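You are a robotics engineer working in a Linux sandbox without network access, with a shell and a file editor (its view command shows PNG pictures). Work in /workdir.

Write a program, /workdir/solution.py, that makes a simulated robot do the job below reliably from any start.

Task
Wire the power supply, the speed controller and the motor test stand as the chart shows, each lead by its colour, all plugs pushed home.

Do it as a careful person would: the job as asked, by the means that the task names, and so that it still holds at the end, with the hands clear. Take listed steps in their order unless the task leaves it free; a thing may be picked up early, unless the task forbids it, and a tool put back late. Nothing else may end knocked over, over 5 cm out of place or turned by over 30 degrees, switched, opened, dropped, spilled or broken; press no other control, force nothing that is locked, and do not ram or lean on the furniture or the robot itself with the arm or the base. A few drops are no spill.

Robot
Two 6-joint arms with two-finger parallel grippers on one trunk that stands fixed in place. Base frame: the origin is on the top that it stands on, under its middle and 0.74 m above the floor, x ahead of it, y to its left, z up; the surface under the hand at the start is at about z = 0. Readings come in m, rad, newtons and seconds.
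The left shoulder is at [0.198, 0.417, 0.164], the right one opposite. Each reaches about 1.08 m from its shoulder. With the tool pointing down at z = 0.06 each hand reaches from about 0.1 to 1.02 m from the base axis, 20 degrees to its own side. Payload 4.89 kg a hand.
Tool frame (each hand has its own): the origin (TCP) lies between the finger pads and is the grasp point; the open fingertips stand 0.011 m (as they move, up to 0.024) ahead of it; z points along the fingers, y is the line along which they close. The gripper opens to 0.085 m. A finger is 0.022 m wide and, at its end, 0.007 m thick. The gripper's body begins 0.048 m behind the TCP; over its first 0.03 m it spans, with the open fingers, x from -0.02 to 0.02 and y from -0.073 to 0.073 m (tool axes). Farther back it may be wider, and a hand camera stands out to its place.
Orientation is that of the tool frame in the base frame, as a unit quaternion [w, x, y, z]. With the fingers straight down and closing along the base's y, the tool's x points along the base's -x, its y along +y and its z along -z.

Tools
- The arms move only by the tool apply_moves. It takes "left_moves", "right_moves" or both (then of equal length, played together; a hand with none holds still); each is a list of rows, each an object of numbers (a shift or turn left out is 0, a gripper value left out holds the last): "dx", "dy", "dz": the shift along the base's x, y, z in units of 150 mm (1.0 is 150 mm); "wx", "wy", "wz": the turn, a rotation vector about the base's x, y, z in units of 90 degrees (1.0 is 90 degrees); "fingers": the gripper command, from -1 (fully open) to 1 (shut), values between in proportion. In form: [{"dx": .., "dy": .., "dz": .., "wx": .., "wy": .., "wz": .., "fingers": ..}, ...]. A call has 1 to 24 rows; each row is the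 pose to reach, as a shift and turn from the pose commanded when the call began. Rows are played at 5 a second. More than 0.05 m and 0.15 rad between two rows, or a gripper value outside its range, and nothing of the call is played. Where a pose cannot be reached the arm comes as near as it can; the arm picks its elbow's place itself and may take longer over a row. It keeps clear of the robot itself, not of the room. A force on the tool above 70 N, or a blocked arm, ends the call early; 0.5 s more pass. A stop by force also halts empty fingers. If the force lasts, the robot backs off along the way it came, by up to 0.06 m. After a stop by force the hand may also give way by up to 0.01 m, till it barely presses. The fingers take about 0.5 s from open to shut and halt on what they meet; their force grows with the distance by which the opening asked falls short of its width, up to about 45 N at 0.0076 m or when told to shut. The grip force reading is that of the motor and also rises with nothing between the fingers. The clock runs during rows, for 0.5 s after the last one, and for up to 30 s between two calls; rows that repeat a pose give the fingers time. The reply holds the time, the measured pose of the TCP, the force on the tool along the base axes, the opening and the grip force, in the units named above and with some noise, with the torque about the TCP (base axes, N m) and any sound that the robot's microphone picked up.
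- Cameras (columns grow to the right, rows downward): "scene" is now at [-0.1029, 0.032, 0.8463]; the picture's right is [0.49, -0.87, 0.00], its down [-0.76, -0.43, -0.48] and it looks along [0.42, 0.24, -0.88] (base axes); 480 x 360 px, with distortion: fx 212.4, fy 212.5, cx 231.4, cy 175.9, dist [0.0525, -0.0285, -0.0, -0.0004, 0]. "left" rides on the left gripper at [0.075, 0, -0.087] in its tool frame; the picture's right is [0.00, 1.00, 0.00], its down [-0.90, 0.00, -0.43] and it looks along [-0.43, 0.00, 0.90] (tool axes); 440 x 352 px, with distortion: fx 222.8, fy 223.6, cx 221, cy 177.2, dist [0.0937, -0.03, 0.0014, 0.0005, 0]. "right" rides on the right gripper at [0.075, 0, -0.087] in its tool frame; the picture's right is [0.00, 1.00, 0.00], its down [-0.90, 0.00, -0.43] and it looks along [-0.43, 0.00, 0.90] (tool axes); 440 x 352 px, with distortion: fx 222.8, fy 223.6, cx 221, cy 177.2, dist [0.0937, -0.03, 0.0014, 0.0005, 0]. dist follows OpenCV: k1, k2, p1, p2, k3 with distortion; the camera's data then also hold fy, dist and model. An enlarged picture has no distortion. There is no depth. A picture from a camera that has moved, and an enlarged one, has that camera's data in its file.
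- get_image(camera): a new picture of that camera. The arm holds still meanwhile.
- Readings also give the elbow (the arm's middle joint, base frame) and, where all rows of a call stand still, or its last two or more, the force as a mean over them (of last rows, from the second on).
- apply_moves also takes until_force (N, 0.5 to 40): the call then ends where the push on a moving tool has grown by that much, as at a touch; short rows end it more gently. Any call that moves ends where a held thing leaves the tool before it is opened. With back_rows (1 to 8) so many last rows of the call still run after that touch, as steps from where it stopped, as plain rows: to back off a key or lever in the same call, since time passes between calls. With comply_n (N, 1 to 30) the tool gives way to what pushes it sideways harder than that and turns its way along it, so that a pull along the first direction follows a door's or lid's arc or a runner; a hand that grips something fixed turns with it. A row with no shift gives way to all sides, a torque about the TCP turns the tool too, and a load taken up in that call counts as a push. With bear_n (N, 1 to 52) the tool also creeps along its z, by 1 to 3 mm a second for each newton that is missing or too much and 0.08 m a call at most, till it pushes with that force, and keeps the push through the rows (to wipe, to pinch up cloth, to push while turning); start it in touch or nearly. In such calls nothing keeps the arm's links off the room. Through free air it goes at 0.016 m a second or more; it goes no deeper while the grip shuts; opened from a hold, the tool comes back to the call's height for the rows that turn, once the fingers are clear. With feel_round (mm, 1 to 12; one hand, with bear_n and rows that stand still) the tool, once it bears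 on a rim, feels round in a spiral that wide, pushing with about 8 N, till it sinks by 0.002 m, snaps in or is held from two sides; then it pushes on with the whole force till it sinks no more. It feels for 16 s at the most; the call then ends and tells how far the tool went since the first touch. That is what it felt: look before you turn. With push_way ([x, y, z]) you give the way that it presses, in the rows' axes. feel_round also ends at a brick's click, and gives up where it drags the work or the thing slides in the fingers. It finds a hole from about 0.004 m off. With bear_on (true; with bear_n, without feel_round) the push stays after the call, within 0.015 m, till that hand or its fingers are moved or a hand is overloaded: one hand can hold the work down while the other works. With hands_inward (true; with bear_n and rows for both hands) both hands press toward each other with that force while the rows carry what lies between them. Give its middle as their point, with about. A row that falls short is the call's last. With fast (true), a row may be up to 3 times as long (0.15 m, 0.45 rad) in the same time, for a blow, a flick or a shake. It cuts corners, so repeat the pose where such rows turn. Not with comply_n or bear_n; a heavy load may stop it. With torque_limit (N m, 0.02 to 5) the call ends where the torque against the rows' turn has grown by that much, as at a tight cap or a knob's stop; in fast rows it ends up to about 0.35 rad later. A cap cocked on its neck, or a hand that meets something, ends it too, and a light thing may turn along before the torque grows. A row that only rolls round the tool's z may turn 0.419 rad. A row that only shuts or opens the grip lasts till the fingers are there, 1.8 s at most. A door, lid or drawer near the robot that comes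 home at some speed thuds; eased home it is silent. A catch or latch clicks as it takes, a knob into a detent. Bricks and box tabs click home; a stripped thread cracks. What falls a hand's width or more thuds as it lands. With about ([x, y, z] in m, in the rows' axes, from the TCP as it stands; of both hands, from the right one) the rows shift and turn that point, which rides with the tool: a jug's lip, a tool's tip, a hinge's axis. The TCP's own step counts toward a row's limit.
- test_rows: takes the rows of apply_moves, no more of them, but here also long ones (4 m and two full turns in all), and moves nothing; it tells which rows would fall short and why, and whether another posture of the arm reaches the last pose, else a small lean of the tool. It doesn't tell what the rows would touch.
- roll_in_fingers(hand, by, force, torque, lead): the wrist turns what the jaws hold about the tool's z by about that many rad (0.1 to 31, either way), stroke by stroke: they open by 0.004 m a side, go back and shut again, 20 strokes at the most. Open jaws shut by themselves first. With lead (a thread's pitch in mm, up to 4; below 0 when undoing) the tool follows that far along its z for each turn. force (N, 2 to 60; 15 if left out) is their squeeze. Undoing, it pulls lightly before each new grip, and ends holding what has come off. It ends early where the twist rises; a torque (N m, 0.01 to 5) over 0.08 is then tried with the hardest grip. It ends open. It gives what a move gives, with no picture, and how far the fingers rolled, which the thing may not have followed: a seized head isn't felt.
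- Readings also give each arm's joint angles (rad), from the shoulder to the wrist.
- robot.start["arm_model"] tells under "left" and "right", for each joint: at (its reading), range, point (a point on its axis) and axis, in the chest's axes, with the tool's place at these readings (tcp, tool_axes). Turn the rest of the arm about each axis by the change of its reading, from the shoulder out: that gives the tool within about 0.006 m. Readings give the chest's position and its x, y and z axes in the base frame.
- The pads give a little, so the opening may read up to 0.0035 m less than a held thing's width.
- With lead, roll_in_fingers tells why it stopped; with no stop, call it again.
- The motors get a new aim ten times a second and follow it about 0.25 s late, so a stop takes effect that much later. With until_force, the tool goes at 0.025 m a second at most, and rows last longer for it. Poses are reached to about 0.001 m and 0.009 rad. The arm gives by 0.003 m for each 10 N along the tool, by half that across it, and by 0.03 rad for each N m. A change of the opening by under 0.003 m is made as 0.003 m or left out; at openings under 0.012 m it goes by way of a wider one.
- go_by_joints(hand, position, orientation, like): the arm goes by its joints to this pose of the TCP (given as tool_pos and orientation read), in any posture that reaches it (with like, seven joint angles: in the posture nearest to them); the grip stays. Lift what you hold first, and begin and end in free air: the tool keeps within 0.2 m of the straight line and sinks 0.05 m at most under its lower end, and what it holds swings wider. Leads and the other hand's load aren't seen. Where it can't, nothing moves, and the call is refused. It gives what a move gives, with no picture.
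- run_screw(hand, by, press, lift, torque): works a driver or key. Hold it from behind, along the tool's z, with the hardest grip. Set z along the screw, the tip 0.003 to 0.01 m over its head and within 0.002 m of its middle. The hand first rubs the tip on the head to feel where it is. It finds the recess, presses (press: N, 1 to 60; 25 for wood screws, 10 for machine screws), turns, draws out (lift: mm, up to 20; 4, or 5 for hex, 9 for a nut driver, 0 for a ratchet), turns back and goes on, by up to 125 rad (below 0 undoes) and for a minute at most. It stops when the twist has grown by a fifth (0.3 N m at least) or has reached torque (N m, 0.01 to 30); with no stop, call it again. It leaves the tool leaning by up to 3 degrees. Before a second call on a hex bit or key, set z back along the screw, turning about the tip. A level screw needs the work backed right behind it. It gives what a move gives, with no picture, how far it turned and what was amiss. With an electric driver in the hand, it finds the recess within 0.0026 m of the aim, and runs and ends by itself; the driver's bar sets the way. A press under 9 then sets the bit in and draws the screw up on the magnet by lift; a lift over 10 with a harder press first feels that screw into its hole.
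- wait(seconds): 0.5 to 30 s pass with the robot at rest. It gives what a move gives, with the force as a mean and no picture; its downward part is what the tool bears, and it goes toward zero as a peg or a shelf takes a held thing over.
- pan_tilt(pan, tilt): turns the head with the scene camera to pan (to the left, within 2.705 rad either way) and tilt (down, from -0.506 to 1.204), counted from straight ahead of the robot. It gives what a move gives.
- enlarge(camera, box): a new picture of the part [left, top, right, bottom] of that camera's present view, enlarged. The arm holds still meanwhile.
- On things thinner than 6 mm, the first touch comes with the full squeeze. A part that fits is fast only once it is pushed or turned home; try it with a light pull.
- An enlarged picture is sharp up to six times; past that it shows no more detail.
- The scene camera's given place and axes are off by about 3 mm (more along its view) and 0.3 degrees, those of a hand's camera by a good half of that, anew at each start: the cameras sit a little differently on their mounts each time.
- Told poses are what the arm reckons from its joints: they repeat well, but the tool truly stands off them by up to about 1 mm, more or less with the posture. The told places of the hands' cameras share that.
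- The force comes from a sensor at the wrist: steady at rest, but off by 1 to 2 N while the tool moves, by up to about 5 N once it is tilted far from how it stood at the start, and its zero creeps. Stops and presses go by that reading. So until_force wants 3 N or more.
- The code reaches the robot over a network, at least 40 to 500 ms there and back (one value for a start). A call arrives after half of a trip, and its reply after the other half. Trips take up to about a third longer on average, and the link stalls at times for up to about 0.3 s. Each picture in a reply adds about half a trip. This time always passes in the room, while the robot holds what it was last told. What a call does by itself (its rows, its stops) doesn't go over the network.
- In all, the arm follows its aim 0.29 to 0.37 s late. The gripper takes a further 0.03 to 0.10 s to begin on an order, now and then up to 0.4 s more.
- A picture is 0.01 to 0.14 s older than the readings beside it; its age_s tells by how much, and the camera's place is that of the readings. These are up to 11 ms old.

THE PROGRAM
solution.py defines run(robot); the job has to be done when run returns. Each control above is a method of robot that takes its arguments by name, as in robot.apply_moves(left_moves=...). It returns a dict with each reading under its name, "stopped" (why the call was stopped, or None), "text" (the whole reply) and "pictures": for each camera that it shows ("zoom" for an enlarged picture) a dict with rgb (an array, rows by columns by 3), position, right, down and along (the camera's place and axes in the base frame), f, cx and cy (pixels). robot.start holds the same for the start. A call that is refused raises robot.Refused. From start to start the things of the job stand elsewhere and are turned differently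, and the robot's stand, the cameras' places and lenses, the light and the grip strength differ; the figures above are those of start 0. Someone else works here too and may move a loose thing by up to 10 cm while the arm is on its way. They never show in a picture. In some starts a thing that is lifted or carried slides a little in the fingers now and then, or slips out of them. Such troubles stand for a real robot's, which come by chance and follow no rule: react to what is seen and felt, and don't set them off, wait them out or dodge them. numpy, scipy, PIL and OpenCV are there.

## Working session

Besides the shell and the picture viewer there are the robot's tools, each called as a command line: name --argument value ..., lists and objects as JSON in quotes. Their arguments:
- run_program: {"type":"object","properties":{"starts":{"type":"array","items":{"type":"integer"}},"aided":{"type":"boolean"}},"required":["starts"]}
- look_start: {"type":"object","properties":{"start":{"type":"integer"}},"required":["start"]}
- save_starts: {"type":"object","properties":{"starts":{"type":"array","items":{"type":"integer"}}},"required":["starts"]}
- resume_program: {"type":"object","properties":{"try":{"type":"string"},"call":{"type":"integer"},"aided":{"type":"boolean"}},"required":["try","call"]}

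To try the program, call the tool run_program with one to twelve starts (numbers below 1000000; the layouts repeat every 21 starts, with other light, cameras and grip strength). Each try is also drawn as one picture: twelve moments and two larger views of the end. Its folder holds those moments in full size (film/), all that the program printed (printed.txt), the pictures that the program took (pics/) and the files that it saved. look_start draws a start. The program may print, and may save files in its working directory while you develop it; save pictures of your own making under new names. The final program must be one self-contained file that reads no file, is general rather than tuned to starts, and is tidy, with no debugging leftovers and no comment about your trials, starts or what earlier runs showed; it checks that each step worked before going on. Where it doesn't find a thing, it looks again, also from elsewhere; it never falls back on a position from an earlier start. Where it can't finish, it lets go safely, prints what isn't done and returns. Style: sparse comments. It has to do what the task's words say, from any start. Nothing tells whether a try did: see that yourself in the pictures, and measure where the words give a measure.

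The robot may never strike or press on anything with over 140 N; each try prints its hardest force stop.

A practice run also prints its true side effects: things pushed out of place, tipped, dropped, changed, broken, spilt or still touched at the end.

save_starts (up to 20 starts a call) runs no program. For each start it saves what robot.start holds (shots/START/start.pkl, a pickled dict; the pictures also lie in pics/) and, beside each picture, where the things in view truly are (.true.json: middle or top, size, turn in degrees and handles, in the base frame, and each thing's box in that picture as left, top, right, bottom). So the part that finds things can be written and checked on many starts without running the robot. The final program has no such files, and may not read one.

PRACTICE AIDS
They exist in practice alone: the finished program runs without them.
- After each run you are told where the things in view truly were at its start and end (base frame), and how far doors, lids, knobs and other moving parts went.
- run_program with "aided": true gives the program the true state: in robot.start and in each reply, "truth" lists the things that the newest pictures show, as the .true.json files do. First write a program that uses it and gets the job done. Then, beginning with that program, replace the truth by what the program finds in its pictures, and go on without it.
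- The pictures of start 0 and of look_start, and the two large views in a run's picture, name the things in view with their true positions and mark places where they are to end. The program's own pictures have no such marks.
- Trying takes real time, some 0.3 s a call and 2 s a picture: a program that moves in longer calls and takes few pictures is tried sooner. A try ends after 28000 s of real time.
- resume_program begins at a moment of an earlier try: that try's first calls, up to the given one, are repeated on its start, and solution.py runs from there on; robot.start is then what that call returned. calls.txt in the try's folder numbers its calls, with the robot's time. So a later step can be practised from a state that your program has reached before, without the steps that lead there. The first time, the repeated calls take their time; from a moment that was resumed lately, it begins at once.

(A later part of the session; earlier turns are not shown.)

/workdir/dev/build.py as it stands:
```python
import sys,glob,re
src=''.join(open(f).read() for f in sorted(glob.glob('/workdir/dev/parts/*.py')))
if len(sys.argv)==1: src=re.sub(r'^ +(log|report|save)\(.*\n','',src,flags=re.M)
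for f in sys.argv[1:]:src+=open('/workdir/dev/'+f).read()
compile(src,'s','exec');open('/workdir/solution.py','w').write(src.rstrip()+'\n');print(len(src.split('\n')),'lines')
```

View /workdir/dev/m1.png

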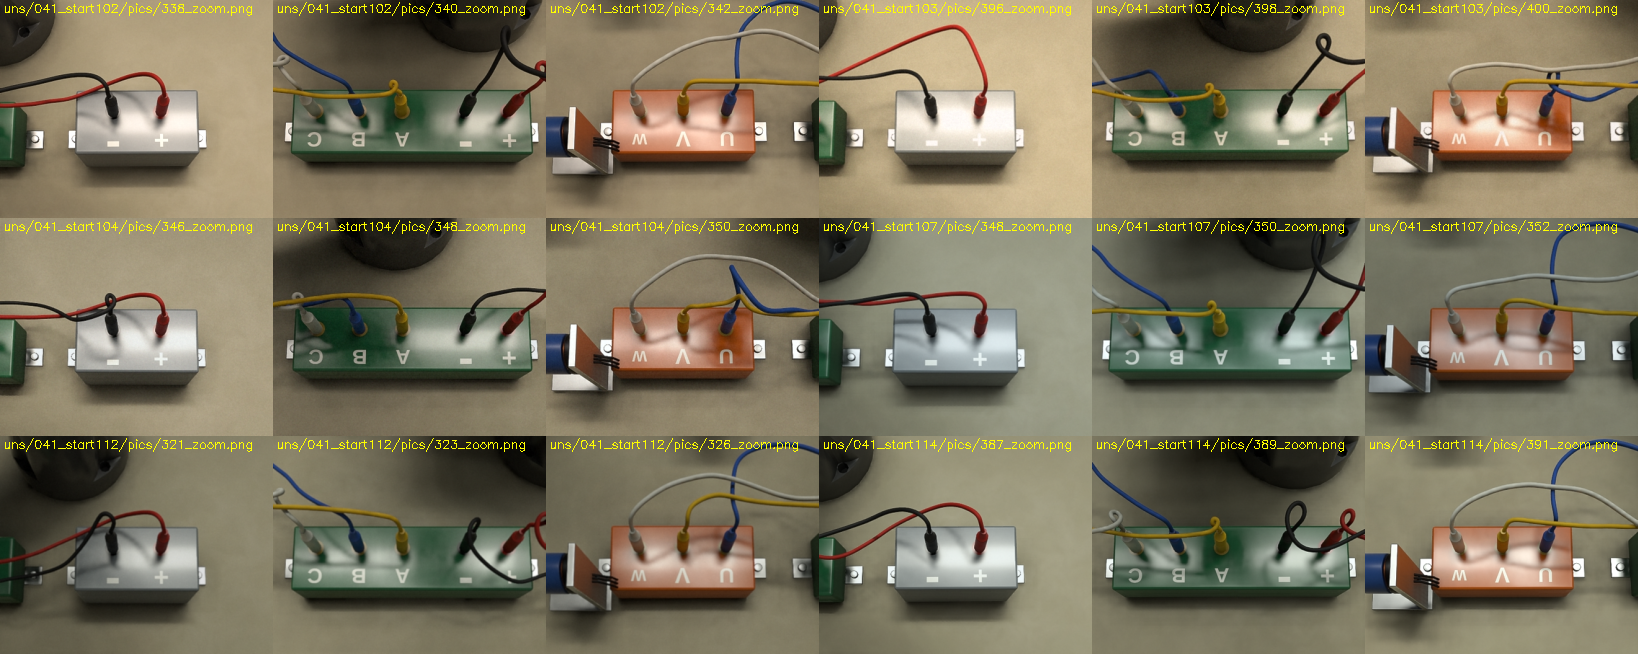

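```bash
cd /workdir/dev; python3 build.py; wc ../solution.py; sed -n 1,480p ../solution.py
```

```text
1382 lines
 1381  8445 70749 ../solution.py
"""Wires the power supply, the speed controller and the motor stand as the chart shows.

A pose is (x, y, z, bearing, pitch) of the left hand: pitch 0 has the fingers straight down, and a
positive pitch swings them toward the bearing. A lying plug is taken at +45 degrees, its pin along
the bearing, so that the pin points straight down at -45 degrees.
"""
from collections import namedtuple
from contextlib import suppress
from functools import cache
from itertools import chain, cycle, islice, product

import cv2
import numpy as np
from scipy.optimize import linear_sum_assignment
from scipy.spatial.transform import Rotation

rad = np.radians
UP = np.array([0., 0., 1.])

SOCKETS = ('supply +', 'supply -', 'controller +', 'controller -', 'A', 'B', 'C', 'U', 'V', 'W')
UNITS = ((0, 1), (2, 3, 4, 5, 6), (7, 8, 9))
# The bench set's build, from the middle of the controller's line of sockets.
SOCKET_AT = np.array([[0, y, .06 if y > .2 else .035]
                      for y in (.29, .24, .1, .055, -.01, -.055, -.1, -.23, -.275, -.32)])
HOUSINGS = ((0, (-.025, .2, 0), (.045, .33, .06)),
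            (1, (-.025, -.125, 0), (.045, .125, .035)),
            (2, (-.025, -.35, 0), (.045, -.2, .035)),
            (2, (.024, -.366, 0), (.062, -.355, .1)),
            (2, (.024, -.412, .06), (.062, -.36, .1)),
            (2, (.02, -.42, 0), (.066, -.355, .008)))
CHART_WIDTH, CHART_LENGTH, CHART_LEAN = .42, .303, rad(30)
CHART_DOTS = np.array([(u, .186) for u in (.174, .145, .064, .038, 0, -.026, -.0525, -.1275, -.1535, -.18)])
# Log colour against white paper: lightness, red over green, green over blue.
INKS = {'black': (-1.5, 0, 0), 'red': (-.9, 1.2, 0), 'blue': (-.8, -.6, -.6),
        'white': (0, 0, 0), 'yellow': (-.5, .2, 1.3)}

PIN, BARREL, RELIEF, RADIUS, CORD = .016, .026, .01, .006, .3

Plug = namedtuple('Plug', 'colour front bearing score')


def toward(angle):
    angle = np.asarray(angle, float)
    return np.stack([np.cos(angle), np.sin(angle), 0 * angle], -1)


def wrap(angle):
    return (angle + np.pi) % (2 * np.pi) - np.pi


def ramp(value, zero, one):
    return np.clip((value - zero) / (one - zero), 0, 1)


def grid(*axes):
    return np.stack(np.meshgrid(*axes, indexing='ij'), -1)


def place(frames, points):
    """Points (..., 3) given in upright frames (x, y, turn), for every frame."""
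    frames = np.asarray(frames, float)
    x, y, turn = (frames[..., k].reshape(frames.shape[:-1] + (1,) * (points.ndim - 1)) for k in range(3))
    c, s = np.cos(turn), np.sin(turn)
    return np.stack([x + c * points[..., 0] - s * points[..., 1],
                     y + s * points[..., 0] + c * points[..., 1], points[..., 2] + 0 * x], -1)


def within(frame, points):
    """Base-frame points as seen from an upright frame."""
    return place((0, 0, -frame[2]), points - [frame[0], frame[1], 0])


def on_chart(spots):
    spots = np.asarray(spots, float)
    return np.stack([spots[..., 1] * np.sin(CHART_LEAN), spots[..., 0], spots[..., 1] * np.cos(CHART_LEAN)], -1)


# ---------------------------------------------------------------- seeing

class View:
    """A hand camera's picture in log colour, with what the fingers cover marked as hidden."""

    def __init__(self, picture, opening=.085):
        self.eye = np.array(picture['position'], float)
        self.axes = np.array([picture[k] for k in ('right', 'down', 'along')], float)
        self.focal = np.array([picture['f'], picture.get('fy') or picture['f']])
        self.centre = np.array([picture['cx'], picture['cy']])
        self.lens = picture['dist'][:2] if picture.get('dist') is not None else (0, 0)
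        red, green, blue = np.log(np.asarray(picture['rgb'], np.float32) + 4).transpose(2, 0, 1)
        self.colour = np.dstack([(red + green + blue) / 3, red - green, green - blue])
        down, across = ((grid(*map(np.arange, red.shape)) - self.centre[::-1]) / self.focal[::-1]).transpose(2, 0, 1)
        between = (np.abs(across) < 4 * opening - .05) & (down < .55)
        self.seen = np.float32((down < .12) | between)

    def pixel(self, points):
        local = (points - self.eye) @ self.axes.T
        flat = local[..., :2] / np.maximum(local[..., 2:], 1e-3)
        r2 = np.minimum((flat ** 2).sum(-1, keepdims=True), 2)
        return flat * (1 + self.lens[0] * r2 + self.lens[1] * r2 ** 2) * self.focal + self.centre

    def sample(self, image, points):
        return lookup(image, self.pixel(points))

    def hide(self, corners):
        pixels = np.clip(self.pixel(np.asarray(corners)), -1e4, 1e4)
        cv2.fillConvexPoly(self.seen, cv2.convexHull(np.int32(pixels.round())), 0)


def lookup(image, pixels):
    """Interpolated image values at (column, row) positions; 0 outside."""
    flat = np.float32(pixels).reshape(-1, 2)
    padded = np.resize(flat, (len(flat) // 1024 + 1, 1024, 2))
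    values = cv2.remap(np.float32(image), padded, None, cv2.INTER_LINEAR)
    return values.reshape((-1,) + image.shape[2:])[:len(flat)].reshape(pixels.shape[:-1] + image.shape[2:])


def best_frame(score, start, spans, steps, rounds=3):
    """Coarse-to-fine search for the frame with the highest score."""
    spans, steps = np.array(spans, float), np.array(steps, float)
    for _ in range(rounds):
        frames = start + grid(*[np.arange(-(s // d), s // d + 1) * d for s, d in zip(spans + 1e-9, steps)])
        frames = frames.reshape(-1, len(spans))
        scores = np.concatenate([score(part) for part in np.array_split(frames, len(frames) // 2000 + 1)])
        start, spans, steps = frames[scores.argmax()], np.minimum(spans, steps * 4 / 3), steps / 3
    return start, scores.max()


def find_mount(view, tool, axes):
    """How far the camera sits from where the view puts it, in the tool frame, by the open pads' outline."""
    edges = (((.011, .0435, .011), (.011, .0485, .011), (0, 0, 1)),
             ((.011, .0495, .009), (.011, .0495, .001), (0, 1, 0)),
             ((.009, .0425, .011), (-.009, .0425, .011), (0, -1, 0)),
             ((-.011, .0425, .008), (-.011, .0425, -.022), (0, -1, 0)))
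    outline = np.concatenate([np.linspace([*a, *n], [*b, *n], 8) * [1, s, 1, 1, s, 1]
                              for a, b, n in edges for s in (-1, 1)])
    light = cv2.GaussianBlur(np.exp(view.colour[..., 0]), (0, 0), .6)

    def score(offsets):
        inside, outside = (view.sample(light, tool + (outline[:, :3] + s * outline[:, 3:] - offsets[:, None]) @ axes.T)
                           for s in (-.0005, .0005))
        return np.sqrt(np.maximum(outside - inside, 0)).mean(1)

    return best_frame(score, np.zeros(3), (.007,) * 3, (.001,) * 3)[0] - .0004


def find_blocks(view, blocks, lift, start, spans):
    """Fits a green and an orange rectangle (a0, a1, b0, b1) that `lift` sets into space."""
    shade = view.colour - np.median(view.colour[view.seen > 0], 0)
    masks = [cv2.blur(m * view.seen, (3, 3)) for m in (
        ramp(shade[..., 1], -.08, -.2) * ramp(shade[..., 2], -.35, -.2),
        ramp(shade[..., 1], .15, .35) * ramp(shade[..., 2], -.1, 0))]
    shapes = []
    for a0, a1, b0, b1 in blocks:
        def frame(out):
            spots = grid(np.linspace(a0 - out, a1 + out, 7), np.linspace(b0 - out, b1 + out, 7))
            return lift(np.concatenate([spots[0], spots[-1], spots[1:-1, 0], spots[1:-1, -1]]))
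        shapes.append((np.concatenate([frame(-.002), frame(-.01)]), np.concatenate([frame(.002), frame(.01)])))

    def score(frames):
        return sum(view.sample(mask, place(frames, inner)).mean(-1) - .7 * view.sample(mask, place(frames, outer)).mean(-1)
                   for mask, (inner, outer) in zip(masks, shapes)) / 2

    return best_frame(score, np.array(start), spans, (.012, .012, .08))


def find_row(view, y):
    frame, score = find_blocks(view, ((-.025, .045, -.125, .125), (-.025, .045, -.35, -.2)),
                               lambda s: np.c_[s, np.full(len(s), .035)], (.24, y, 0), (.1, .4, .16))
    return frame if score > .35 else None


def find_chart(view):
    frame, score = find_blocks(view, ((-.0665, .078, .174, .2525), (-.197, -.111, .174, .2525)),
                               on_chart, (.49, view.eye[1], 0), (.14, .3, .4))
    return frame if score > .3 else None


def read_chart(view, chart):
    """The two sockets of each colour, from the terminal dots; None unless all ten are clear."""
    patch = grid([-.002, 0, .002], [-.002, 0, .002]).reshape(-1, 2)
    dots = place(chart, on_chart(CHART_DOTS[:, None] + patch))
    paper = place(chart, on_chart(grid(np.linspace(-.15, .15, 30), [.095, .165]).reshape(-1, 2)))
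    if view.sample(view.seen, dots).min() < 1:
        return None
    shades = np.median(view.sample(view.colour, dots), 1) - np.median(view.sample(view.colour, paper), 0)
    misfit = np.linalg.norm((shades[:, None] - list(INKS.values())) * [.6, 1, 1], axis=-1)
    inks = linear_sum_assignment(np.repeat(misfit, 2, 1))[1] // 2
    if (inks != misfit.argmin(1)).any():
        return None
    return {colour: tuple(np.flatnonzero(inks == k)) for k, colour in enumerate(INKS)}


def find_rings(view, sockets):
    """Shifts a unit's sockets onto the round edges of their rings; None if they don't show."""
    rays = toward(np.linspace(0, 2 * np.pi, 24, endpoint=False))
    image = cv2.GaussianBlur(view.colour * np.float32([1, 1.5, 1.5]), (0, 0), .6)

    def score(shifts):
        middles = (sockets + np.pad(shifts, ((0, 0), (0, 1)))[:, None])[:, :, None]
        step = view.sample(image, middles + .0072 * rays) - view.sample(image, middles + .0088 * rays)
        strength = np.linalg.norm(step.mean(2), axis=-1)
        evenness = strength / (np.linalg.norm(step, axis=-1).mean(2) + .03)
        return (np.sqrt(strength) * evenness).mean(1)

    if view.sample(view.seen, sockets[:, None] + .022 * rays).min() < 1:
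        return None
    shift, best = best_frame(score, np.zeros(2), (.014, .014), (.001, .001))
    return sockets + [*shift, 0] if best > .17 else None


def find_ring(view, socket, across):
    """A socket's middle from a low view, which tells how high it is and how far across."""
    rays = toward(np.linspace(0, 2 * np.pi, 32, endpoint=False))
    image = cv2.GaussianBlur(view.colour, (0, 0), .8)

    def score(shifts):
        middles = (socket + shifts @ [across, UP])[:, None]
        total = 0
        for inner, outer, weight in ((.0074, .0086, .6), (.0017, .0027, .4)):
            step = view.sample(image, middles + inner * rays) - view.sample(image, middles + outer * rays)
            total += weight * np.sqrt(np.minimum(np.linalg.norm(step, axis=-1), .5)).mean(1)
        return total

    shift, best = best_frame(score, np.zeros(2), (.008, .007), (.0004, .0002), 2)
    return socket + shift @ [across, UP], best


def find_held(view, tip, axes):
    """The tip and tilt of a held plug, fitted to its outline from where it should be.

    The rows of `axes` run along the pin, across it and toward the camera's side.
    """
    both = (-1, 1)
    outline = np.array([(0, s, .0008, 1, 0, 0) for s in np.linspace(-.0005, .0005, 4)]
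                       + [(-a, s * (.0009 + .42 * a), 0, .4, s * .92, 0) for a in np.linspace(.0004, .0023, 5) for s in both]
                       + [(-a, s * .002, 0, 0, s, 0) for a in np.linspace(.004, .012, 5) for s in both]
                       + [(-PIN, s * .0056 * np.sin(a), .0056 * np.cos(a), 1, 0, 0)
                          for a in np.linspace(.1, 1, 5) for s in both])
    image = cv2.GaussianBlur(view.colour, (0, 0), 1)

    def posed(frames, points):
        tilt = Rotation.from_rotvec(np.pad(frames[:, 2:], ((0, 0), (1, 0)))).as_matrix()
        tilted = (points + [PIN, 0, 0]) @ tilt.transpose(0, 2, 1) - [PIN, 0, 0]
        return tip + (tilted + np.pad(frames[:, None, :2], ((0, 0), (0, 0), (0, 1)))) @ axes

    def score(frames):
        inside, outside = (view.sample(image, posed(frames, outline[:, :3] + s * .0003 * outline[:, 3:])) for s in both)
        return np.sqrt(np.minimum(np.linalg.norm(inside - outside, axis=-1), .8)).mean(1)

    frame, best = best_frame(score, np.zeros(4), (.012, .004, .4, .12), (.0004, .0004, .08, .06))
    return posed(frame[None], np.zeros((1, 3)))[0, 0], frame, best


def plug_stands(view, socket):
    """Whether a barrel stands over a socket, by its contrast with the housing on both sides."""
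    across = toward(np.arctan2(*(view.eye - socket)[1::-1]) + np.pi / 2)
    spots = socket + grid(np.linspace(.018, .026, 5), [-.0085, -.0045, .0045, .0085]) @ [UP, across]
    shades = view.sample(view.colour, spots)
    return np.median(np.linalg.norm(shades[:, 1:3] - shades[:, ::3], axis=-1).mean(1)) > .12


def lead_masks(shade):
    """How far each pixel has each lead's colour, from its log colour against the beige bench."""
    light, warm, sunny = np.moveaxis(shade, -1, 0)
    blue = ramp(sunny, -.3, -.55) * ramp(warm, -.15, -.3)
    plain = ramp(warm, .2, .1) * (1 - cv2.dilate(blue, np.ones((5, 5))))
    return {'red': ramp(warm, .3, .6) * ramp(sunny, .7, .4),
            'yellow': ramp(sunny, .4, .8) * ramp(warm, .7, .45),
            'blue': blue,
            'black': plain * ramp(sunny + warm / 2 + .08 * light, -.02, -.11) * ramp(light, -.35, -.6),
            'white': plain * ramp(sunny + warm / 2, -.03, -.11) * ramp(light, -.4, -.15)}


class Bench:
    """A view spread out flat at the height of a lying plug, and the leads that it shows."""

    def __init__(self, view, low, high, cell):
        self.low, self.cell = np.array(low[:2], float), cell
        self.points = grid(np.arange(low[0], high[0], cell), np.arange(low[1], high[1], cell), [RADIUS])[:, :, 0]
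        self.eye = view.eye
        self.seen = np.float32(view.sample(view.seen, self.points) > .99)
        colour = view.sample(view.colour, self.points)
        usual = np.median(colour[self.seen > 0], 0) if self.seen.any() else np.zeros(3)
        shade = np.float32(colour - usual) * self.seen[..., None]
        small = cv2.resize(shade, None, fx=cell / .003, fy=cell / .003, interpolation=cv2.INTER_AREA)
        ground = cv2.medianBlur(np.uint8(np.clip(small * 128 + 128, 0, 255)), 21) / np.float32(128) - 1
        shade -= cv2.resize(ground, shade.shape[1::-1]) * self.seen[..., None]
        self.shade = cv2.GaussianBlur(shade, (0, 0), .8)
        self.masks = lead_masks(self.shade)

    def at(self, image, points):
        return lookup(image, ((points[..., :2] - self.low) / self.cell)[..., ::-1])

    def cord(self, colour):
        """Points, 2 mm apart, on top of the lead of this colour."""
        every = round(.002 / self.cell)
        mask = np.uint8(self.masks[colour] > .6)
        thick = cv2.morphologyEx(mask, cv2.MORPH_OPEN, cv2.getStructuringElement(cv2.MORPH_ELLIPSE, (4 * every + 1,) * 2))
        tops = np.dstack([self.points[..., :2], np.where(thick, 2 * RADIUS, .004)])
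        return tops[::every, ::every][mask[::every, ::every] > 0]

    def plugs(self, colour):
        mask = self.masks[colour]
        brass = ramp(self.shade[..., 2], .12, .32) * ramp(self.shade[..., 1], .5, .35)

        near = cv2.dilate(mask, np.ones((int(.011 / self.cell),) * 2))
        body = np.linspace(-BARREL + .001, -.001, 9)
        pin = strip(np.linspace(.002, PIN - .004, 5), [-.0008, .0008])
        parts = ((mask, strip(body, [-.0048, -.003, 0, .003, .0048]), 1),
                 (mask, strip(body, [-.009, -.0072, .0072, .009]), -.6),
                 (mask, strip([.001, .003, .006], [-.005, -.0035, .0035, .005]), -.5),
                 (mask, strip(-BARREL - np.array([.002, .005, .008]), [-.0025, .0025]), .25),
                 (near, strip([-BARREL - .022, -BARREL - .028], [0]), .15),
                 (near, strip([PIN + .009, PIN + .013], [0]), -.3),
                 (brass, pin, .4))

        def score(frames):
            return sum(weight * self.at(image, place(frames, spots)).mean(-1) for image, spots, weight in parts)

        size = int(.009 / self.cell) | 1
        thick = cv2.blur(mask, (size, size))
        turns = np.arange(0, 2 * np.pi, rad(10))
        found = []
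        for _ in range(8):
            spot = np.unravel_index(thick.argmax(), thick.shape)
            if thick[spot] < .55:
                break
            middle = self.points[spot]
            thick[np.linalg.norm(self.points - middle, axis=-1) < .015] = 0
            starts = np.concatenate([np.c_[(middle + d * toward(turns) + s * toward(turns + np.pi / 2))[:, :2], turns]
                                     for d in np.arange(.002, .03, .003) for s in (-.002, 0, .002)])
            scores = score(starts)
            facing = np.cos(starts[:, 2] - starts[scores.argmax(), 2]) > 0
            for way in (facing, ~facing):
                frame, fit = best_frame(score, starts[way][scores[way].argmax()],
                                        (.003, .003, .12), (.001, .001, .04), 2)
                whole = self.at(self.seen, place(frame, strip([-BARREL - .005, .006], [0]))).min() > .9
                if whole and fit > 1.05 and self.at(brass, place(frame, pin)).mean() > .3:
                    front, ahead = np.r_[frame[:2], RADIUS], toward(frame[2])
                    overhang = .004 * ((front - self.eye) @ ahead) / self.eye[2]
                    found.append(Plug(colour, front - overhang * ahead, frame[2], fit))
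        return distinct(found)


def strip(along, across):
    return grid(along, across, [RADIUS]).reshape(-1, 3)


def middle_of(plug):
    return plug.front - BARREL / 2 * toward(plug.bearing)


def distinct(plugs):
    kept = []
    for plug in sorted(plugs, key=lambda p: -p.score):
        if all(np.linalg.norm(middle_of(plug) - middle_of(other)) > .028 for other in kept):
            kept.append(plug)
    return kept


# ---------------------------------------------------------------- moving

OPEN = .085
SNAG = 12.
CAMERA = np.array([.075, 0, -.087])
CAMERA_AXES = np.array([[0, 1, 0], [-.902, 0, -.432], [-.432, 0, .902]])
FINGER_END, PAD_CORNER = np.array([0, 0, .0235]), np.array([-.011, 0, .0235])


class Setback(Exception):
    """A step didn't work; the job goes on from a new look."""


def tool_axes(poses):
    ahead, pitch = toward(poses[..., 3]), poses[..., 4, None]
    x, z = np.cos(pitch) * ahead + np.sin(pitch) * UP, np.sin(pitch) * ahead - np.cos(pitch) * UP
    return np.stack([x, np.cross(z, x), z], -1)


def pose_with(tool_point, at, bearing, pitch):
    """The pose that brings a point of the tool to a place."""
    pose = np.array([0, 0, 0, bearing, pitch], float)
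    pose[:3] = at - tool_axes(pose) @ tool_point
    return pose


def shifted(pose, by):
    return pose + [*by, 0, 0]


def steps(poses, length=.02, turn=.1):
    """The straight path through the poses, cut into short steps."""
    path = []
    for a, b in zip(poses, poses[1:]):
        count = int(np.ceil(max(np.linalg.norm((b - a)[:3]) / length, np.linalg.norm((b - a)[3:]) / turn, 1e-6)))
        path.extend(np.linspace(a, b, count + 1)[1:])


def hand_balls(opening):
    """Balls (x, y, z, radius) in the tool frame that enclose the hand and its camera."""
    half = opening / 2
    outline = np.array([(.011, half + .007, .0235), (.011, half + .013, -.005),
                        (.0175, half + .0315, -.0265), (.02, .061 + .15 * opening, -.063)])
    edge = np.concatenate([np.linspace(a, b, 5, endpoint=False) for a, b in zip(outline, outline[1:])] + [outline[-1:]])
    fingers = np.concatenate([edge * [sx, sy, 1] for sx, sy in product((-1, -.4, .3, 1), (-1, 0, 1))
                              if sy or abs(sx) == 1])
    body = [(0, y, -.08, .025) for y in (-.04, .04)] + [(0, 0, z, .043) for z in np.arange(-.095, -.31, -.035)]
    return np.concatenate([np.pad(fingers, ((0, 0), (0, 1))), body, [(.083, 0, -.103, .03), (.05, 0, -.125, .025)]])


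def box_gap(points, low, high):
    beyond = np.maximum(low - points, points - high)
    return np.linalg.norm(np.maximum(beyond, 0), axis=-1) + np.minimum(beyond.max(-1), 0)


class Room:
    """What the left arm can reach, and what stands in its way."""

    def __init__(self, base):
        self.base = base
        self.row = self.chart = None
        self.boxes, self.cord_ends = [], []
        self.fixtures = [((.74, -2, -1), (2, 2, 2)), ((-.3, -.08, 0), (.09, .08, 1)),
                         ((-.1, -.55, 0), (.17, -.2, 1.1)), ((-.1, -.5, .66), (.36, -.21, 1.1))]

    def posture(self, poses):
        """Heading of the arm, roll of the wrist, whether the joints allow it, and balls for the links."""
        axes = tool_axes(poses)
        x, z = axes[..., 0], axes[..., 2]
        wrist = poses[:, :3] - .242 * z - self.base
        radius = np.hypot(wrist[:, 0], wrist[:, 1])
        heading = np.arctan2(wrist[:, 1], wrist[:, 0]) + np.arcsin(np.minimum(.134 / radius, 1))
        ahead, side = toward(heading), toward(heading - np.pi / 2)
        lean = np.arctan2(-(z * ahead).sum(1), -z[:, 2])[:, None]
        link = np.cos(lean) * ahead - np.sin(lean) * UP
        end = wrist - .134 * side - .1 * link
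        span = np.linalg.norm(end, axis=1)
        lift = (np.arctan2(end[:, 2], (end * ahead).sum(1))
                + np.arccos(np.clip((.425 ** 2 - .392 ** 2 + span ** 2) / (.85 * span), -1, 1)))[:, None]
        elbow = .425 * (np.cos(lift) * ahead + np.sin(lift) * UP)
        roll = np.arctan2((x * np.cross(z, link)).sum(1), -(x * link).sum(1))
        possible = (radius > .2) & (span > .16) & (span < .8) & (np.abs(roll) < 3.03)
        lower = [elbow + k * (end - elbow) for k in (.2, .4, .6, .8)]
        lower += [end + k * side for k in (-.02, .04, .1, .16)] + [wrist - .05 * link, wrist + .03 * link]
        upper = [k * elbow + .138 * side for k in (0, .15, .3, .5)] + [0 * side, 0 * side - .1 * UP]
        return heading, roll, possible, np.stack(lower, 1) + self.base, np.stack(upper, 1) + self.base

    def unwound(self, pose):
        """The same pose, its bearing counted the way the wrist has to turn to get there."""
        heading = self.posture(pose[None])[0][0]
        return np.r_[pose[:3], heading + (pose[3] - heading) % (2 * np.pi), pose[4]]

    def clearance(self, path, opening):
        """The smallest gap along a path; negative where it can't be followed."""
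        _, roll, possible, lower, upper = self.posture(path)
        if not possible.all() or np.abs(np.diff(roll)).max(initial=0) > 1:
            return -1.
        balls = hand_balls(opening)
        hand = path[:, None, :3] + balls[:, :3] @ tool_axes(path).transpose(0, 2, 1)
        points = np.concatenate([hand, lower], 1)
        radii = np.r_[balls[:, 3], np.full(lower.shape[1], .05)]
        gaps = [box_gap(points, *box) for box in self.fixtures]
        gaps.append(np.where(radii > 0, points[..., 2], 1))
        if self.row is not None:
            local = within(self.row, points)
            gaps += [box_gap(local, *box) for box in self.boxes]
            gaps += [np.where(radii > 0, np.linalg.norm(points - spot, axis=-1) - .01, 1) for spot in self.cord_ends]
        if self.chart is not None:
            local = within(self.chart, points)
            face = local[..., 2] * np.sin(CHART_LEAN) - local[..., 0] * np.cos(CHART_LEAN)
            gaps.append(np.maximum(face, box_gap(local, (0, -CHART_WIDTH / 2, -1), (.2, CHART_WIDTH / 2, .266))) - .004)
        few = (balls[:, 3] > 0) | (np.arange(len(balls)) % 7 == 0)
        own = np.linalg.norm(hand[:, few, None] - upper[:, None], axis=-1) - balls[few, 3, None] - .085
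        return min((np.min(gaps, 0) - radii).min(), own.min())

    def routes(self, start, goal, height):
        """Ways from start to goal by the lane in front of the units, the plainest first."""
        lane = self.row[0] if self.row is not None else .225
        for reach, unwind, rise, upright, out in product((1, .42), (0, 1), (0, .06, .14), (0, .5, 1), (.14, .2, .1)):
```

```bash
cd /workdir/dev; sed -n 481,930p ../solution.py
```

```text
            up, down = (np.array([np.clip(p[0], lane + out, lane + out + .06), max(p[1], self.base[1] - reach),
                                  max(p[2], height + rise), p[3], p[4] * (1 - upright)]) for p in (start, goal))
            yield [up, np.r_[(up + down)[:3] / 2, np.pi, 0], down, goal] if unwind else [up, down, goal]

    def first_clear(self, start, ways, opening, allowed=None):
        """The first of these lists of poses that the arm can follow from start."""
        for way in ways:
            poses = [self.unwound(p) for p in (start, *way)]
            ends = [self.clearance(p[None], opening) for p in (poses[0], poses[-1])]
            path = steps(poses)
            if ends[1] > 0 and (allowed is None or allowed(path)):
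                if self.clearance(path, opening) > min(.015, min(ends) / 2, min(ends)) - .002:
                    return poses[1:]
        return None


class Hand:
    """The left hand."""

    def __init__(self, robot, room):
        self.robot, self.room = robot, room
        self.reply = robot.start
        self.opening = OPEN
        self.wary = False
        self.heard = {'snap': 0, 'pop': 0}
        self.whole = robot.start['pictures']['left']
        self.camera = self.axes.T @ np.subtract(self.whole['position'], self.reply['left_tool_pos'])
        self.backdrops = []

    def call(self, name, **arguments):
        self.reply = {**self.reply, **getattr(self.robot, name)(**arguments)}
        for sound in self.heard:
            self.heard[sound] += sound in self.reply['text'].partition('heard')[2]
        return self.reply

    @property
    def axes(self):
        w, x, y, z = self.reply['left_orientation']
        return Rotation.from_quat([x, y, z, w]).as_matrix()

    @property
    def pose(self):
        a = self.axes
        return self.room.unwound(np.array([*self.reply['left_tool_pos'], np.arctan2(a[0, 1], -a[1, 1]),
                                           np.arctan2(a[2, 0], -a[2, 2])]))

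    @property
    def width(self):
        return self.reply['left_gripper_width']

    @property
    def force(self):
        return np.array(self.reply['left_wrist_force'])

    def where(self, tool_point):
        return self.reply['left_tool_pos'] + self.axes @ tool_point

    def play(self, shifts, turns=(0, 0, 0), openings=None, **options):
        table = np.empty((len(shifts), 7))
        table[:, :3], table[:, 3:6] = np.divide(shifts, .15), np.divide(turns, np.pi / 2)
        table[:, 6] = 1 - 2 * (self.opening if openings is None else openings) / OPEN
        rows = [dict(zip(('dx', 'dy', 'dz', 'wx', 'wy', 'wz', 'fingers'), row)) for row in table.tolist()]
        self.call('apply_moves', left_moves=rows, **options)
        self.opening = self.opening if openings is None else openings[-1]

    def follow(self, poses, step=.04, opening=None, rest=1, snag=None):
        """Goes through the poses; False if the arm was stopped or fell short.

        With a snag force, and after any stop, it goes slowly and returns a little when something holds it back.
        """
        snag = snag or self.wary * SNAG
        if opening is not None:
            self.opening = opening
        corners = [self.pose, *map(self.room.unwound, poses)]
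        path = steps(corners, step, min(.135, step * 5))
        for part in np.array_split(path, len(path) // (24 - rest) + 1):
            part = np.concatenate([part, np.repeat(part[-1:], rest, 0)])
            turns = Rotation.from_matrix(tool_axes(part) @ self.axes.T).as_rotvec()
            self.play(part[:, :3] - self.reply['left_tool_pos'], turns, **({'until_force': snag} if snag else {}))
            if self.reply['stopped'] or np.linalg.norm(self.pose[:3] - part[-1, :3]) > .022:
                self.wary = False
                if snag:
                    self.retrace(np.vstack([corners[0], steps(corners, .012)]))
                self.wary = True
                return False
        return True

    def retrace(self, path):
        here = np.linalg.norm((path - self.pose) * [1, 1, 1, .1, .1], axis=1).argmin()
        self.follow(path[here::-1][:14], step=.02)

    def go(self, poses, **options):
        if not self.follow(poses, **options):
            raise Setback('the arm was held up')

    def go_any(self, ways, allowed=None, **options):
        poses = self.room.first_clear(self.pose, ways, max(self.opening, self.width, options.get('opening', 0)), allowed)
        if poses is None:
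            raise Setback('no clear way for the arm')
        self.go(poses, **options)
        self.wary = False

    def travel(self, goal, height=.2, **options):
        self.go_any(chain([[goal]], self.room.routes(self.pose, goal, height)), **options)

    def open(self, opening):
        self.opening = opening
        self.play(np.zeros((2, 3)))

    def close(self, thickness):
        """Shuts the fingers, slowly over the last millimetres."""
        self.play(np.zeros((5, 3)), openings=np.maximum(thickness + np.array([.004, .0005, -.0025, -.007, -1]), 0))

    @property
    def holds(self):
        return self.opening == 0 and self.width > .002

    def press(self, force, rows, **options):
        self.play(np.zeros((rows, 3)), bear_n=float(np.clip(force, 1, 52)), push_way=[0, 0, -1], **options)

    def seen(self, picture):
        return View({**picture, 'position': self.where(self.camera)}, self.width)

    def view(self):
        self.whole = self.call('get_image', camera='left')['pictures']['left']
        self.backdrops.append(self.whole['rgb'])
        return self.seen(self.whole)

    def calibrate(self):
        """Finds the camera's true place on the hand from the open fingers in the pictures so far."""
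        self.view()
        blend = self.seen({**self.whole, 'rgb': np.mean(self.backdrops, 0)})
        self.camera = self.camera + find_mount(blend, self.pose[:3], self.axes)

    def zoom(self, point, factor):
        """An enlarged view round a point."""
        local = CAMERA_AXES @ self.axes.T @ (point - self.where(self.camera))
        size = np.array(self.whole['rgb'].shape[1::-1])
        half = size / factor / 2
        middle = local[:2] / local[2] * self.whole['f'] + [self.whole['cx'], self.whole['cy']]
        middle = np.clip(middle, half, size - half)
        box = [int(round(v)) for v in (*(middle - half), *(middle + half))]
        return self.seen(self.call('enlarge', camera='left', box=box)['pictures']['zoom'])
# ---------------------------------------------------------------- the job

TAKE, SET = rad(45), rad(-45)
NARROW, PINCH = .024, .018
GRIPPED = .0095, .014
GRIP_AT = .0205
PIN_WAY = np.array([1, 0, 1]) / np.sqrt(2)
PIN_TIP = PAD_CORNER + .0055 * np.array([1, 0, -1]) / np.sqrt(2) + (GRIP_AT + PIN) * PIN_WAY
PIN_AXES = np.array([PIN_WAY, [0, 1, 0], np.array([1, 0, -1]) / np.sqrt(2)])
CORD_END = PIN_TIP - (PIN + BARREL + RELIEF) * PIN_WAY
LANES = np.arange(.09, .175, .01)
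SKEWS = np.linspace(-.7, .7, 15)
DANGLE, HANG, TRAIL = .36, .045, .235
SURVEYS = ((-.32, 0, .32), .115), ((-.38, -.14, .14, .38), .15)
ROUNDS = 32
NOTHING = np.zeros((0, 3))

Grasp = namedtuple('Grasp', 'cost plug spot aslant pose opening')
Landing = namedtuple('Landing', 'cost socket poses plug')
Sighting = namedtuple('Sighting', 'tip pitch ring clear')


def over(grasp):
    return shifted(grasp, .11 * UP - .03 * toward(grasp[3]))


def crowding(others, spot, pose, opening):
    """How badly other leads would be in the way of fingers that grip at a spot."""
    along, across, top = np.abs(within((*spot[:2], pose[3]), others)).T
    underside = along if pose[4] else np.where(along < .012, .002, 1)
    met = np.sort(np.r_[np.zeros(4), (top - underside)[across < opening / 2 + .007]])[-4:]
    return 150 * met.mean() + .2 * min(1, ((along < .03) & (across < .021)).sum() / 20)


class Job:
    def __init__(self, robot):
        self.robot = robot
        shoulder = np.add(robot.start['chest position'], robot.start['arm_model']['left']['point'][0])
        self.room = Room(shoulder)
        self.hand = Hand(robot, self.room)
        self.wiring = {}
        self.sockets = self.approaches = None
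        self.seated = {}
        self.doubted, self.rechecked = set(), set()
        self.plugs, self.cords = {}, {}
        self.colour = None
        self.misses = dict.fromkeys(INKS, 0)
        self.shunned, self.tried = NOTHING, NOTHING

    # ---- finding things

    def raise_arms(self):
        """Lifts both hands and parks the right one high over its own shoulder."""
        def rows(side, goal, count):
            shift = (goal - np.array(self.hand.reply[side + '_tool_pos'])) / .15
            return [dict(zip(('dx', 'dy', 'dz'), map(float, shift * k / count))) for k in range(1, count + 1)]

        tops = {side: np.r_[self.hand.reply[side + '_tool_pos'][:2], .42] for side in ('left', 'right')}
        self.hand.call('apply_moves', **{side + '_moves': rows(side, top, 6) for side, top in tops.items()})
        self.hand.call('apply_moves', right_moves=rows('right', np.array([.3, -.29, .69]), 18))

    def look_from(self, eye, pitch, height=.2):
        self.hand.travel(pose_with(CAMERA, eye, np.pi, rad(pitch)), height, opening=OPEN, rest=2)

    def find_units(self):
        for y in (.3, .1, .5, .2):
            self.look_from((.36, y, .52), 20, .4)
            row = find_row(self.hand.view(), y)
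            if row is not None:
                self.room.row = row
                self.sockets = place(row, SOCKET_AT)
                self.update_room()
                return
        raise Setback('the controller and the motor stand are not to be seen')

    def study_chart(self):
        y = .27
        for other in (.1, .45, .2, .35, 0, .55):
            self.look_from((.29, y, .47), -25, .4)
            chart = find_chart(self.hand.view())
            if chart is not None and abs(chart[1] - y) < .09:
                wiring = read_chart(self.hand.zoom(place(chart, on_chart([(0, .17)]))[0], 1.2), chart)
                if wiring:
                    self.room.chart, self.wiring = chart, wiring
                    return
            y = other if chart is None or abs(chart[1] - y) < .02 else chart[1]
        raise Setback('the chart cannot be read')

    def find_sockets(self):
        rough = place(self.room.row, SOCKET_AT)
        for unit in map(list, UNITS):
            middle = rough[unit].mean(0)
            for x, y, z in ((.04, 0, .27), (.08, .05, .25), (.08, -.05, .3), (.13, 0, .25)):
                self.look_from(middle + [x, y, z], 12)
                rings = find_rings(self.hand.zoom(middle, 1.9), rough[unit])
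                if rings is not None:
                    self.sockets[unit] = rings
                    break
            else:
                raise Setback('the socket %s is not to be seen' % SOCKETS[unit[0]])
        slope, _ = np.polyfit(self.sockets[:, 1], self.sockets[:, 0], 1)
        middle = (self.sockets - place((0, 0, -slope), SOCKET_AT)).mean(0)
        self.room.row = np.array([middle[0], middle[1], -slope])
        self.update_room()

    def solids(self):
        """Boxes round the units and the seated plugs, in the row's frame."""
        boxes = [(np.array(low), np.array(high)) for _, low, high in HOUSINGS]
        tops = within(self.room.row, self.sockets)
        return boxes + [(tops[k] - [RADIUS, RADIUS, 0], tops[k] + [RADIUS, RADIUS, .04]) for k in self.seated]

    def update_room(self):
        beyond = [((-1, .49, 0), (1, 2, .08)), ((-1, -2, 0), (1, -.64, .08))]
        self.room.boxes = self.solids() + beyond
        self.room.cord_ends = [self.sockets[k] + .052 * UP for k in self.seated]
        self.approaches = cache(self.find_approaches)

    def bench(self, view, low, high, cell):
        for lo, hi in self.solids():
            view.hide(place(self.room.row, grid(*zip(lo - .002, hi + .002)).reshape(-1, 3)))
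        edge = CHART_WIDTH / 2 + .004
        view.hide(place(self.room.chart, on_chart(grid([-edge, edge], [-.004, CHART_LENGTH + .01]).reshape(-1, 2))))
        return Bench(view, low, high, cell)

    def open_colours(self):
        return [colour for colour, ends in self.wiring.items() if not self.seated.keys() >= set(ends)]

    def anchor(self, colour):
        """The socket that holds one end of this lead, if any."""
        return next((k for k in self.wiring[colour] if k in self.seated), None)

    def spanned(self, socket):
        """Whether a lead that is already wired passes this socket."""
        return any(a < socket < b and a in self.seated and b in self.seated for a, b in self.wiring.values())

    def by_shoulder(self, colour):
        """Whether the slack of this lead, once wired, could lean on the arm's foot behind the units."""
        ends = list(self.wiring[colour])
        return ends[0] in UNITS[0] and abs(self.sockets[ends, 1].mean() - self.room.base[1]) < .135

    def survey(self, stations, out):
        """Looks along the bench for the leads."""
        plugs, cords = {c: [] for c in self.open_colours()}, {c: [NOTHING] for c in INKS}
        eyes = place(self.room.row, np.array([(out, y, .4) for y in stations]))
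        if abs(eyes[0, 1] - self.hand.pose[1]) > abs(eyes[-1, 1] - self.hand.pose[1]):
            eyes = eyes[::-1]
        for eye in eyes:
            if self.room.clearance(self.room.unwound(pose_with(CAMERA, eye, np.pi, rad(5)))[None], OPEN) < .01:
                continue
            self.look_from(eye, 5)
            view = self.hand.zoom(eye * [1, 1, 0] + [.015, 0, 0], 1.6)
            bench = self.bench(view, eye - [.2, .24, 0], eye + [.24, .24, 0], .001)
            for colour in plugs:
                plugs[colour] += [p._replace(score=p.score - abs(p.front[1] - eye[1])) for p in bench.plugs(colour)]
            for colour in cords:
                cords[colour].append(bench.cord(colour))
        self.plugs = {colour: distinct(found) for colour, found in plugs.items()}
        self.cords = {colour: np.concatenate(found) for colour, found in cords.items()}

    # ---- planning

    def other_leads(self, colour):
        return np.concatenate([points for c, points in self.cords.items() if c != colour])

    def gap_for(self, pose, opening):
        """The room that the hand has when it comes down to grip something."""
        return min(self.room.clearance(steps([over(pose), shifted(pose, .04 * UP), pose]), opening),
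                   self.room.clearance(over(pose)[None], OPEN) - .007)

    def upright(self, spot, bearing, opening):
        """The pose that grips at a spot from above, or nearly so, if there is room."""
        for lean in (0, .25):
            poses = np.array([self.room.unwound(pose_with(PAD_CORNER, spot + PAD_CORNER[0] * toward(b), b, lean))
                              for b in (bearing, bearing + np.pi)])
            for pose in poses[np.argsort(np.abs(self.room.posture(poses)[1]))]:
                if self.gap_for(pose, opening) > .0015:
                    return pose
        return None

    def untangled(self, pose, anchor, socket):
        """The approaches to a lead's second socket that don't wind its cord round the fingers on the way from a pose."""
        away = self.sockets[anchor] - pose[:3]
        cord = np.arctan2(away[1], away[0]) % (2 * np.pi)
        return [bearing for bearing in self.approaches(socket)
                if (pose[3] - cord) * np.sign(self.seat_pose(socket, bearing, 0)[3] - cord) > .4]

    def grasp(self, plug, others=NOTHING, openings=(NARROW,), anchor=None):
        """The best way to take a lying plug: aslant, ready for a socket, or else upright, to lay it better."""
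        anchor = self.anchor(plug.colour) if anchor is None else anchor
        holds = [(abs(skew), (-GRIP_AT, 0, .0005), True, skew, least) for skew, least in product(SKEWS, openings)]
        holds += [(1.2 + 10 * abs(back - BARREL / 2) + 100 * abs(aside), (-back, aside, .002 + abs(aside) / 2), False, 0, least)
                  for back in (.013, .003, .023) for least, aside in ((NARROW, 0), (PINCH, 0), (PINCH, -.003), (PINCH, .003))]
        options = []
        for cost, offset, aslant, skew, least in holds:
            spot = place((*plug.front[:2], plug.bearing), np.array(offset))
            pose, opening = pose_with(PAD_CORNER, spot, plug.bearing + skew, aslant * TAKE), least + .02 * skew ** 2
            crowd = crowding(others, spot, pose, opening)
            tries = (np.linalg.norm(self.tried - [*spot[:2], aslant], axis=1) < .008).sum()
            if crowd < 1.2:
                options.append(Grasp(cost + crowd + 50 * (NARROW - least) + 1.2 * tries, plug, spot, aslant, pose, opening))
        best = None
        for option in sorted(options, key=lambda g: g.cost):
            if best and option.cost >= best.cost:
                break
            if option.aslant:
                pose = self.room.unwound(option.pose)
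                winds = anchor is not None and not self.untangled(pose, anchor, sum(self.wiring[plug.colour]) - anchor)
                gap = -1 if winds else self.gap_for(pose, option.opening)
            else:
                pose = self.upright(option.spot, plug.bearing, option.opening)
                gap = -1 if pose is None else 1
            cost = option.cost + .3 * ramp(gap, .012, .003)
            if gap > .003 and not (best and cost >= best.cost):
                best = option._replace(cost=cost, pose=pose)
        return best

    def seat_pose(self, socket, bearing, height):
        return self.room.unwound(pose_with(PIN_TIP, self.sockets[socket] + height * UP, bearing, SET))

    def before(self, socket, bearing):
        return shifted(self.seat_pose(socket, bearing, .035), .03 * toward(bearing))

    def find_approaches(self, socket):
        """Bearings from which the hand can seat a plug in this socket, best first."""
        found = []
        for turn in rad([0, 10, -10, 20, -20, 30, -30, 40, -40]):
            bearing = self.room.row[2] + turn
            seat = self.seat_pose(socket, bearing, -PIN)
            path = steps([self.before(socket, bearing), shifted(seat, .03 * UP), shifted(seat, .012 * UP)])
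            away = steps([shifted(seat, .004 * UP), shifted(seat, .03 * toward(bearing) + .008 * UP)])
            turned = [[0, 0, 0, d, 0] for d in (-.04, .04)]
            gap = min(self.room.clearance(np.concatenate([path + d, away[::-1] + d]), NARROW) for d in turned)
            if gap > .004:
                found.append(bearing)
        return found

    def lying(self, colour, lane, y, bearing):
        """A plug laid in the lane, and how awkward it would be to take it from about there."""
        plug = Plug(colour, place(self.room.row, np.array([lane, y, RADIUS])), self.room.row[2] + bearing, 0)
        off = within((*middle_of(plug)[:2], plug.bearing), self.other_leads(colour))
        cost = 1 - np.exp(-np.exp(-(off[:, 0] / .04) ** 2 - (off[:, 1] / .025) ** 2).sum() / 100)
        cost += .5 * ramp(within(self.room.chart, plug.front)[0], -.07, -.02)
        return plug, cost + .5 * (np.linalg.norm(self.shunned - plug.front, axis=1) < .03).sum()

    def handy(self, plug):
        """Whether a plug could be taken aslant even if it came to lie a little differently."""
        strays = (plug._replace(front=plug.front + [.015 * a, 0, 0], bearing=plug.bearing + b)
                  for a, b in product((-1, 1), np.sign(plug.bearing) * np.array([-.5, .1])))
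        return all(grasp and grasp.aslant for grasp in map(self.grasp, strays))

    def berths(self, near, bearing=0):
        """Handy places in the lane for the free plug of the present lead, best first."""
        anchor = self.anchor(self.colour)
        y = within(self.room.row, near if anchor is None else self.sockets[anchor])[1]
        options = []
        for lane, side, out in product(LANES[::2], (-1, 1), (.04, .08, .12, .2, -.04) if anchor is None else (.15, .18, .21)):
            plug, cost = self.lying(self.colour, lane, y + side * out, side * np.pi / 2)
            if -.53 < y + side * out < .4 and (anchor is None or np.hypot(lane, out) < .235):
                options.append((cost + 4 * np.linalg.norm(plug.front - near) - .25 * side * np.sin(bearing), plug))
        return filter(self.handy, (plug for _, plug in sorted(options, key=lambda o: o[0])))

    def landings(self, colour):
        """Ways to lay a hanging lead's free plug in the lane while the held one goes to a socket, best first."""
        ys = within(self.room.row, self.sockets)[:, 1]
        options = []
        for (first, second), side, lane in product((self.wiring[colour], self.wiring[colour][::-1]), (-1, 1), LANES):
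            out = side * np.sqrt(TRAIL ** 2 - lane ** 2)
            plug, cost = self.lying(colour, lane, ys[first] + out, np.arctan2(out, lane + .03))
            grasp = self.grasp(plug, anchor=first) if self.approaches(second) and -.53 < ys[first] + out < .4 else None
            # Brought round from the far side, the cord takes a twist that keeps its slack from falling back.
            cost += 2 * (self.by_shoulder(colour) and side * (ys[second] - ys[first]) > 0)
            cost += .3 * self.spanned(second)
            for bearing in self.approaches(first)[:4] if grasp else ():
                # With the free plug right behind the hand, the cord would lie across the socket.
                extra = .6 * ramp(side * (plug.bearing - bearing), .65, .2) + .5 * abs(bearing - self.room.row[2])
                extra += grasp.cost ** 2 + 1.2 * (not grasp.aslant) + 4 * abs(lane - .13)
                options.append((cost + extra, first, bearing, lane, side, plug))
        for cost, first, bearing, lane, side, plug in sorted(options, key=lambda o: o[0]):
            for pitch in rad([-45, -30, -15, 0]):
                poses = self.trail(first, bearing, lane, side, pitch)
                if self.room.clearance(steps(poses), .012) > .005:
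                    yield Landing(cost, first, poses, plug)
                    break

    def trail(self, socket, bearing, lane, side, pitch):
        """Poses that let the free plug touch down, draw it along the lane and end over the socket.

        The cord stays nearly taut, which keeps it off the socket.
        """
        hover = self.seat_pose(socket, bearing, .014)
        y = within(self.room.row, self.sockets[socket])[1]
        poses = []
        for along, z in ((.28, DANGLE), (.26, .27), (.03, .24), (-.02, .17)):
            hanging = place(self.room.row, np.array([lane - .01, y + along * side, z]))
            turned = np.array([pose_with(CORD_END, hanging + HANG * toward(b), b, pitch)
                               for b in np.linspace(hover[3], np.pi, 30)])
            heading, roll = self.room.posture(turned)[:2]
            poses.append(turned[np.argmax((np.abs(roll) < 2.9) & (np.abs(turned[:, 3] - heading - np.pi) < np.pi))])
        return poses + [shifted(hover, .03 * toward(bearing) + .03 * UP), shifted(hover, .008 * UP), hover]

    def plan_landing(self, colour, start):
        """The best landing that the arm can get to from start, its poses led in by the way there."""
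        for landing in islice(self.landings(colour), 12):
            way = self.room.first_clear(start, self.room.routes(start, landing.poses[0], DANGLE), .012)
            if way is not None:
                return way, landing
        raise Setback('no room to lay the %s lead' % colour)
```

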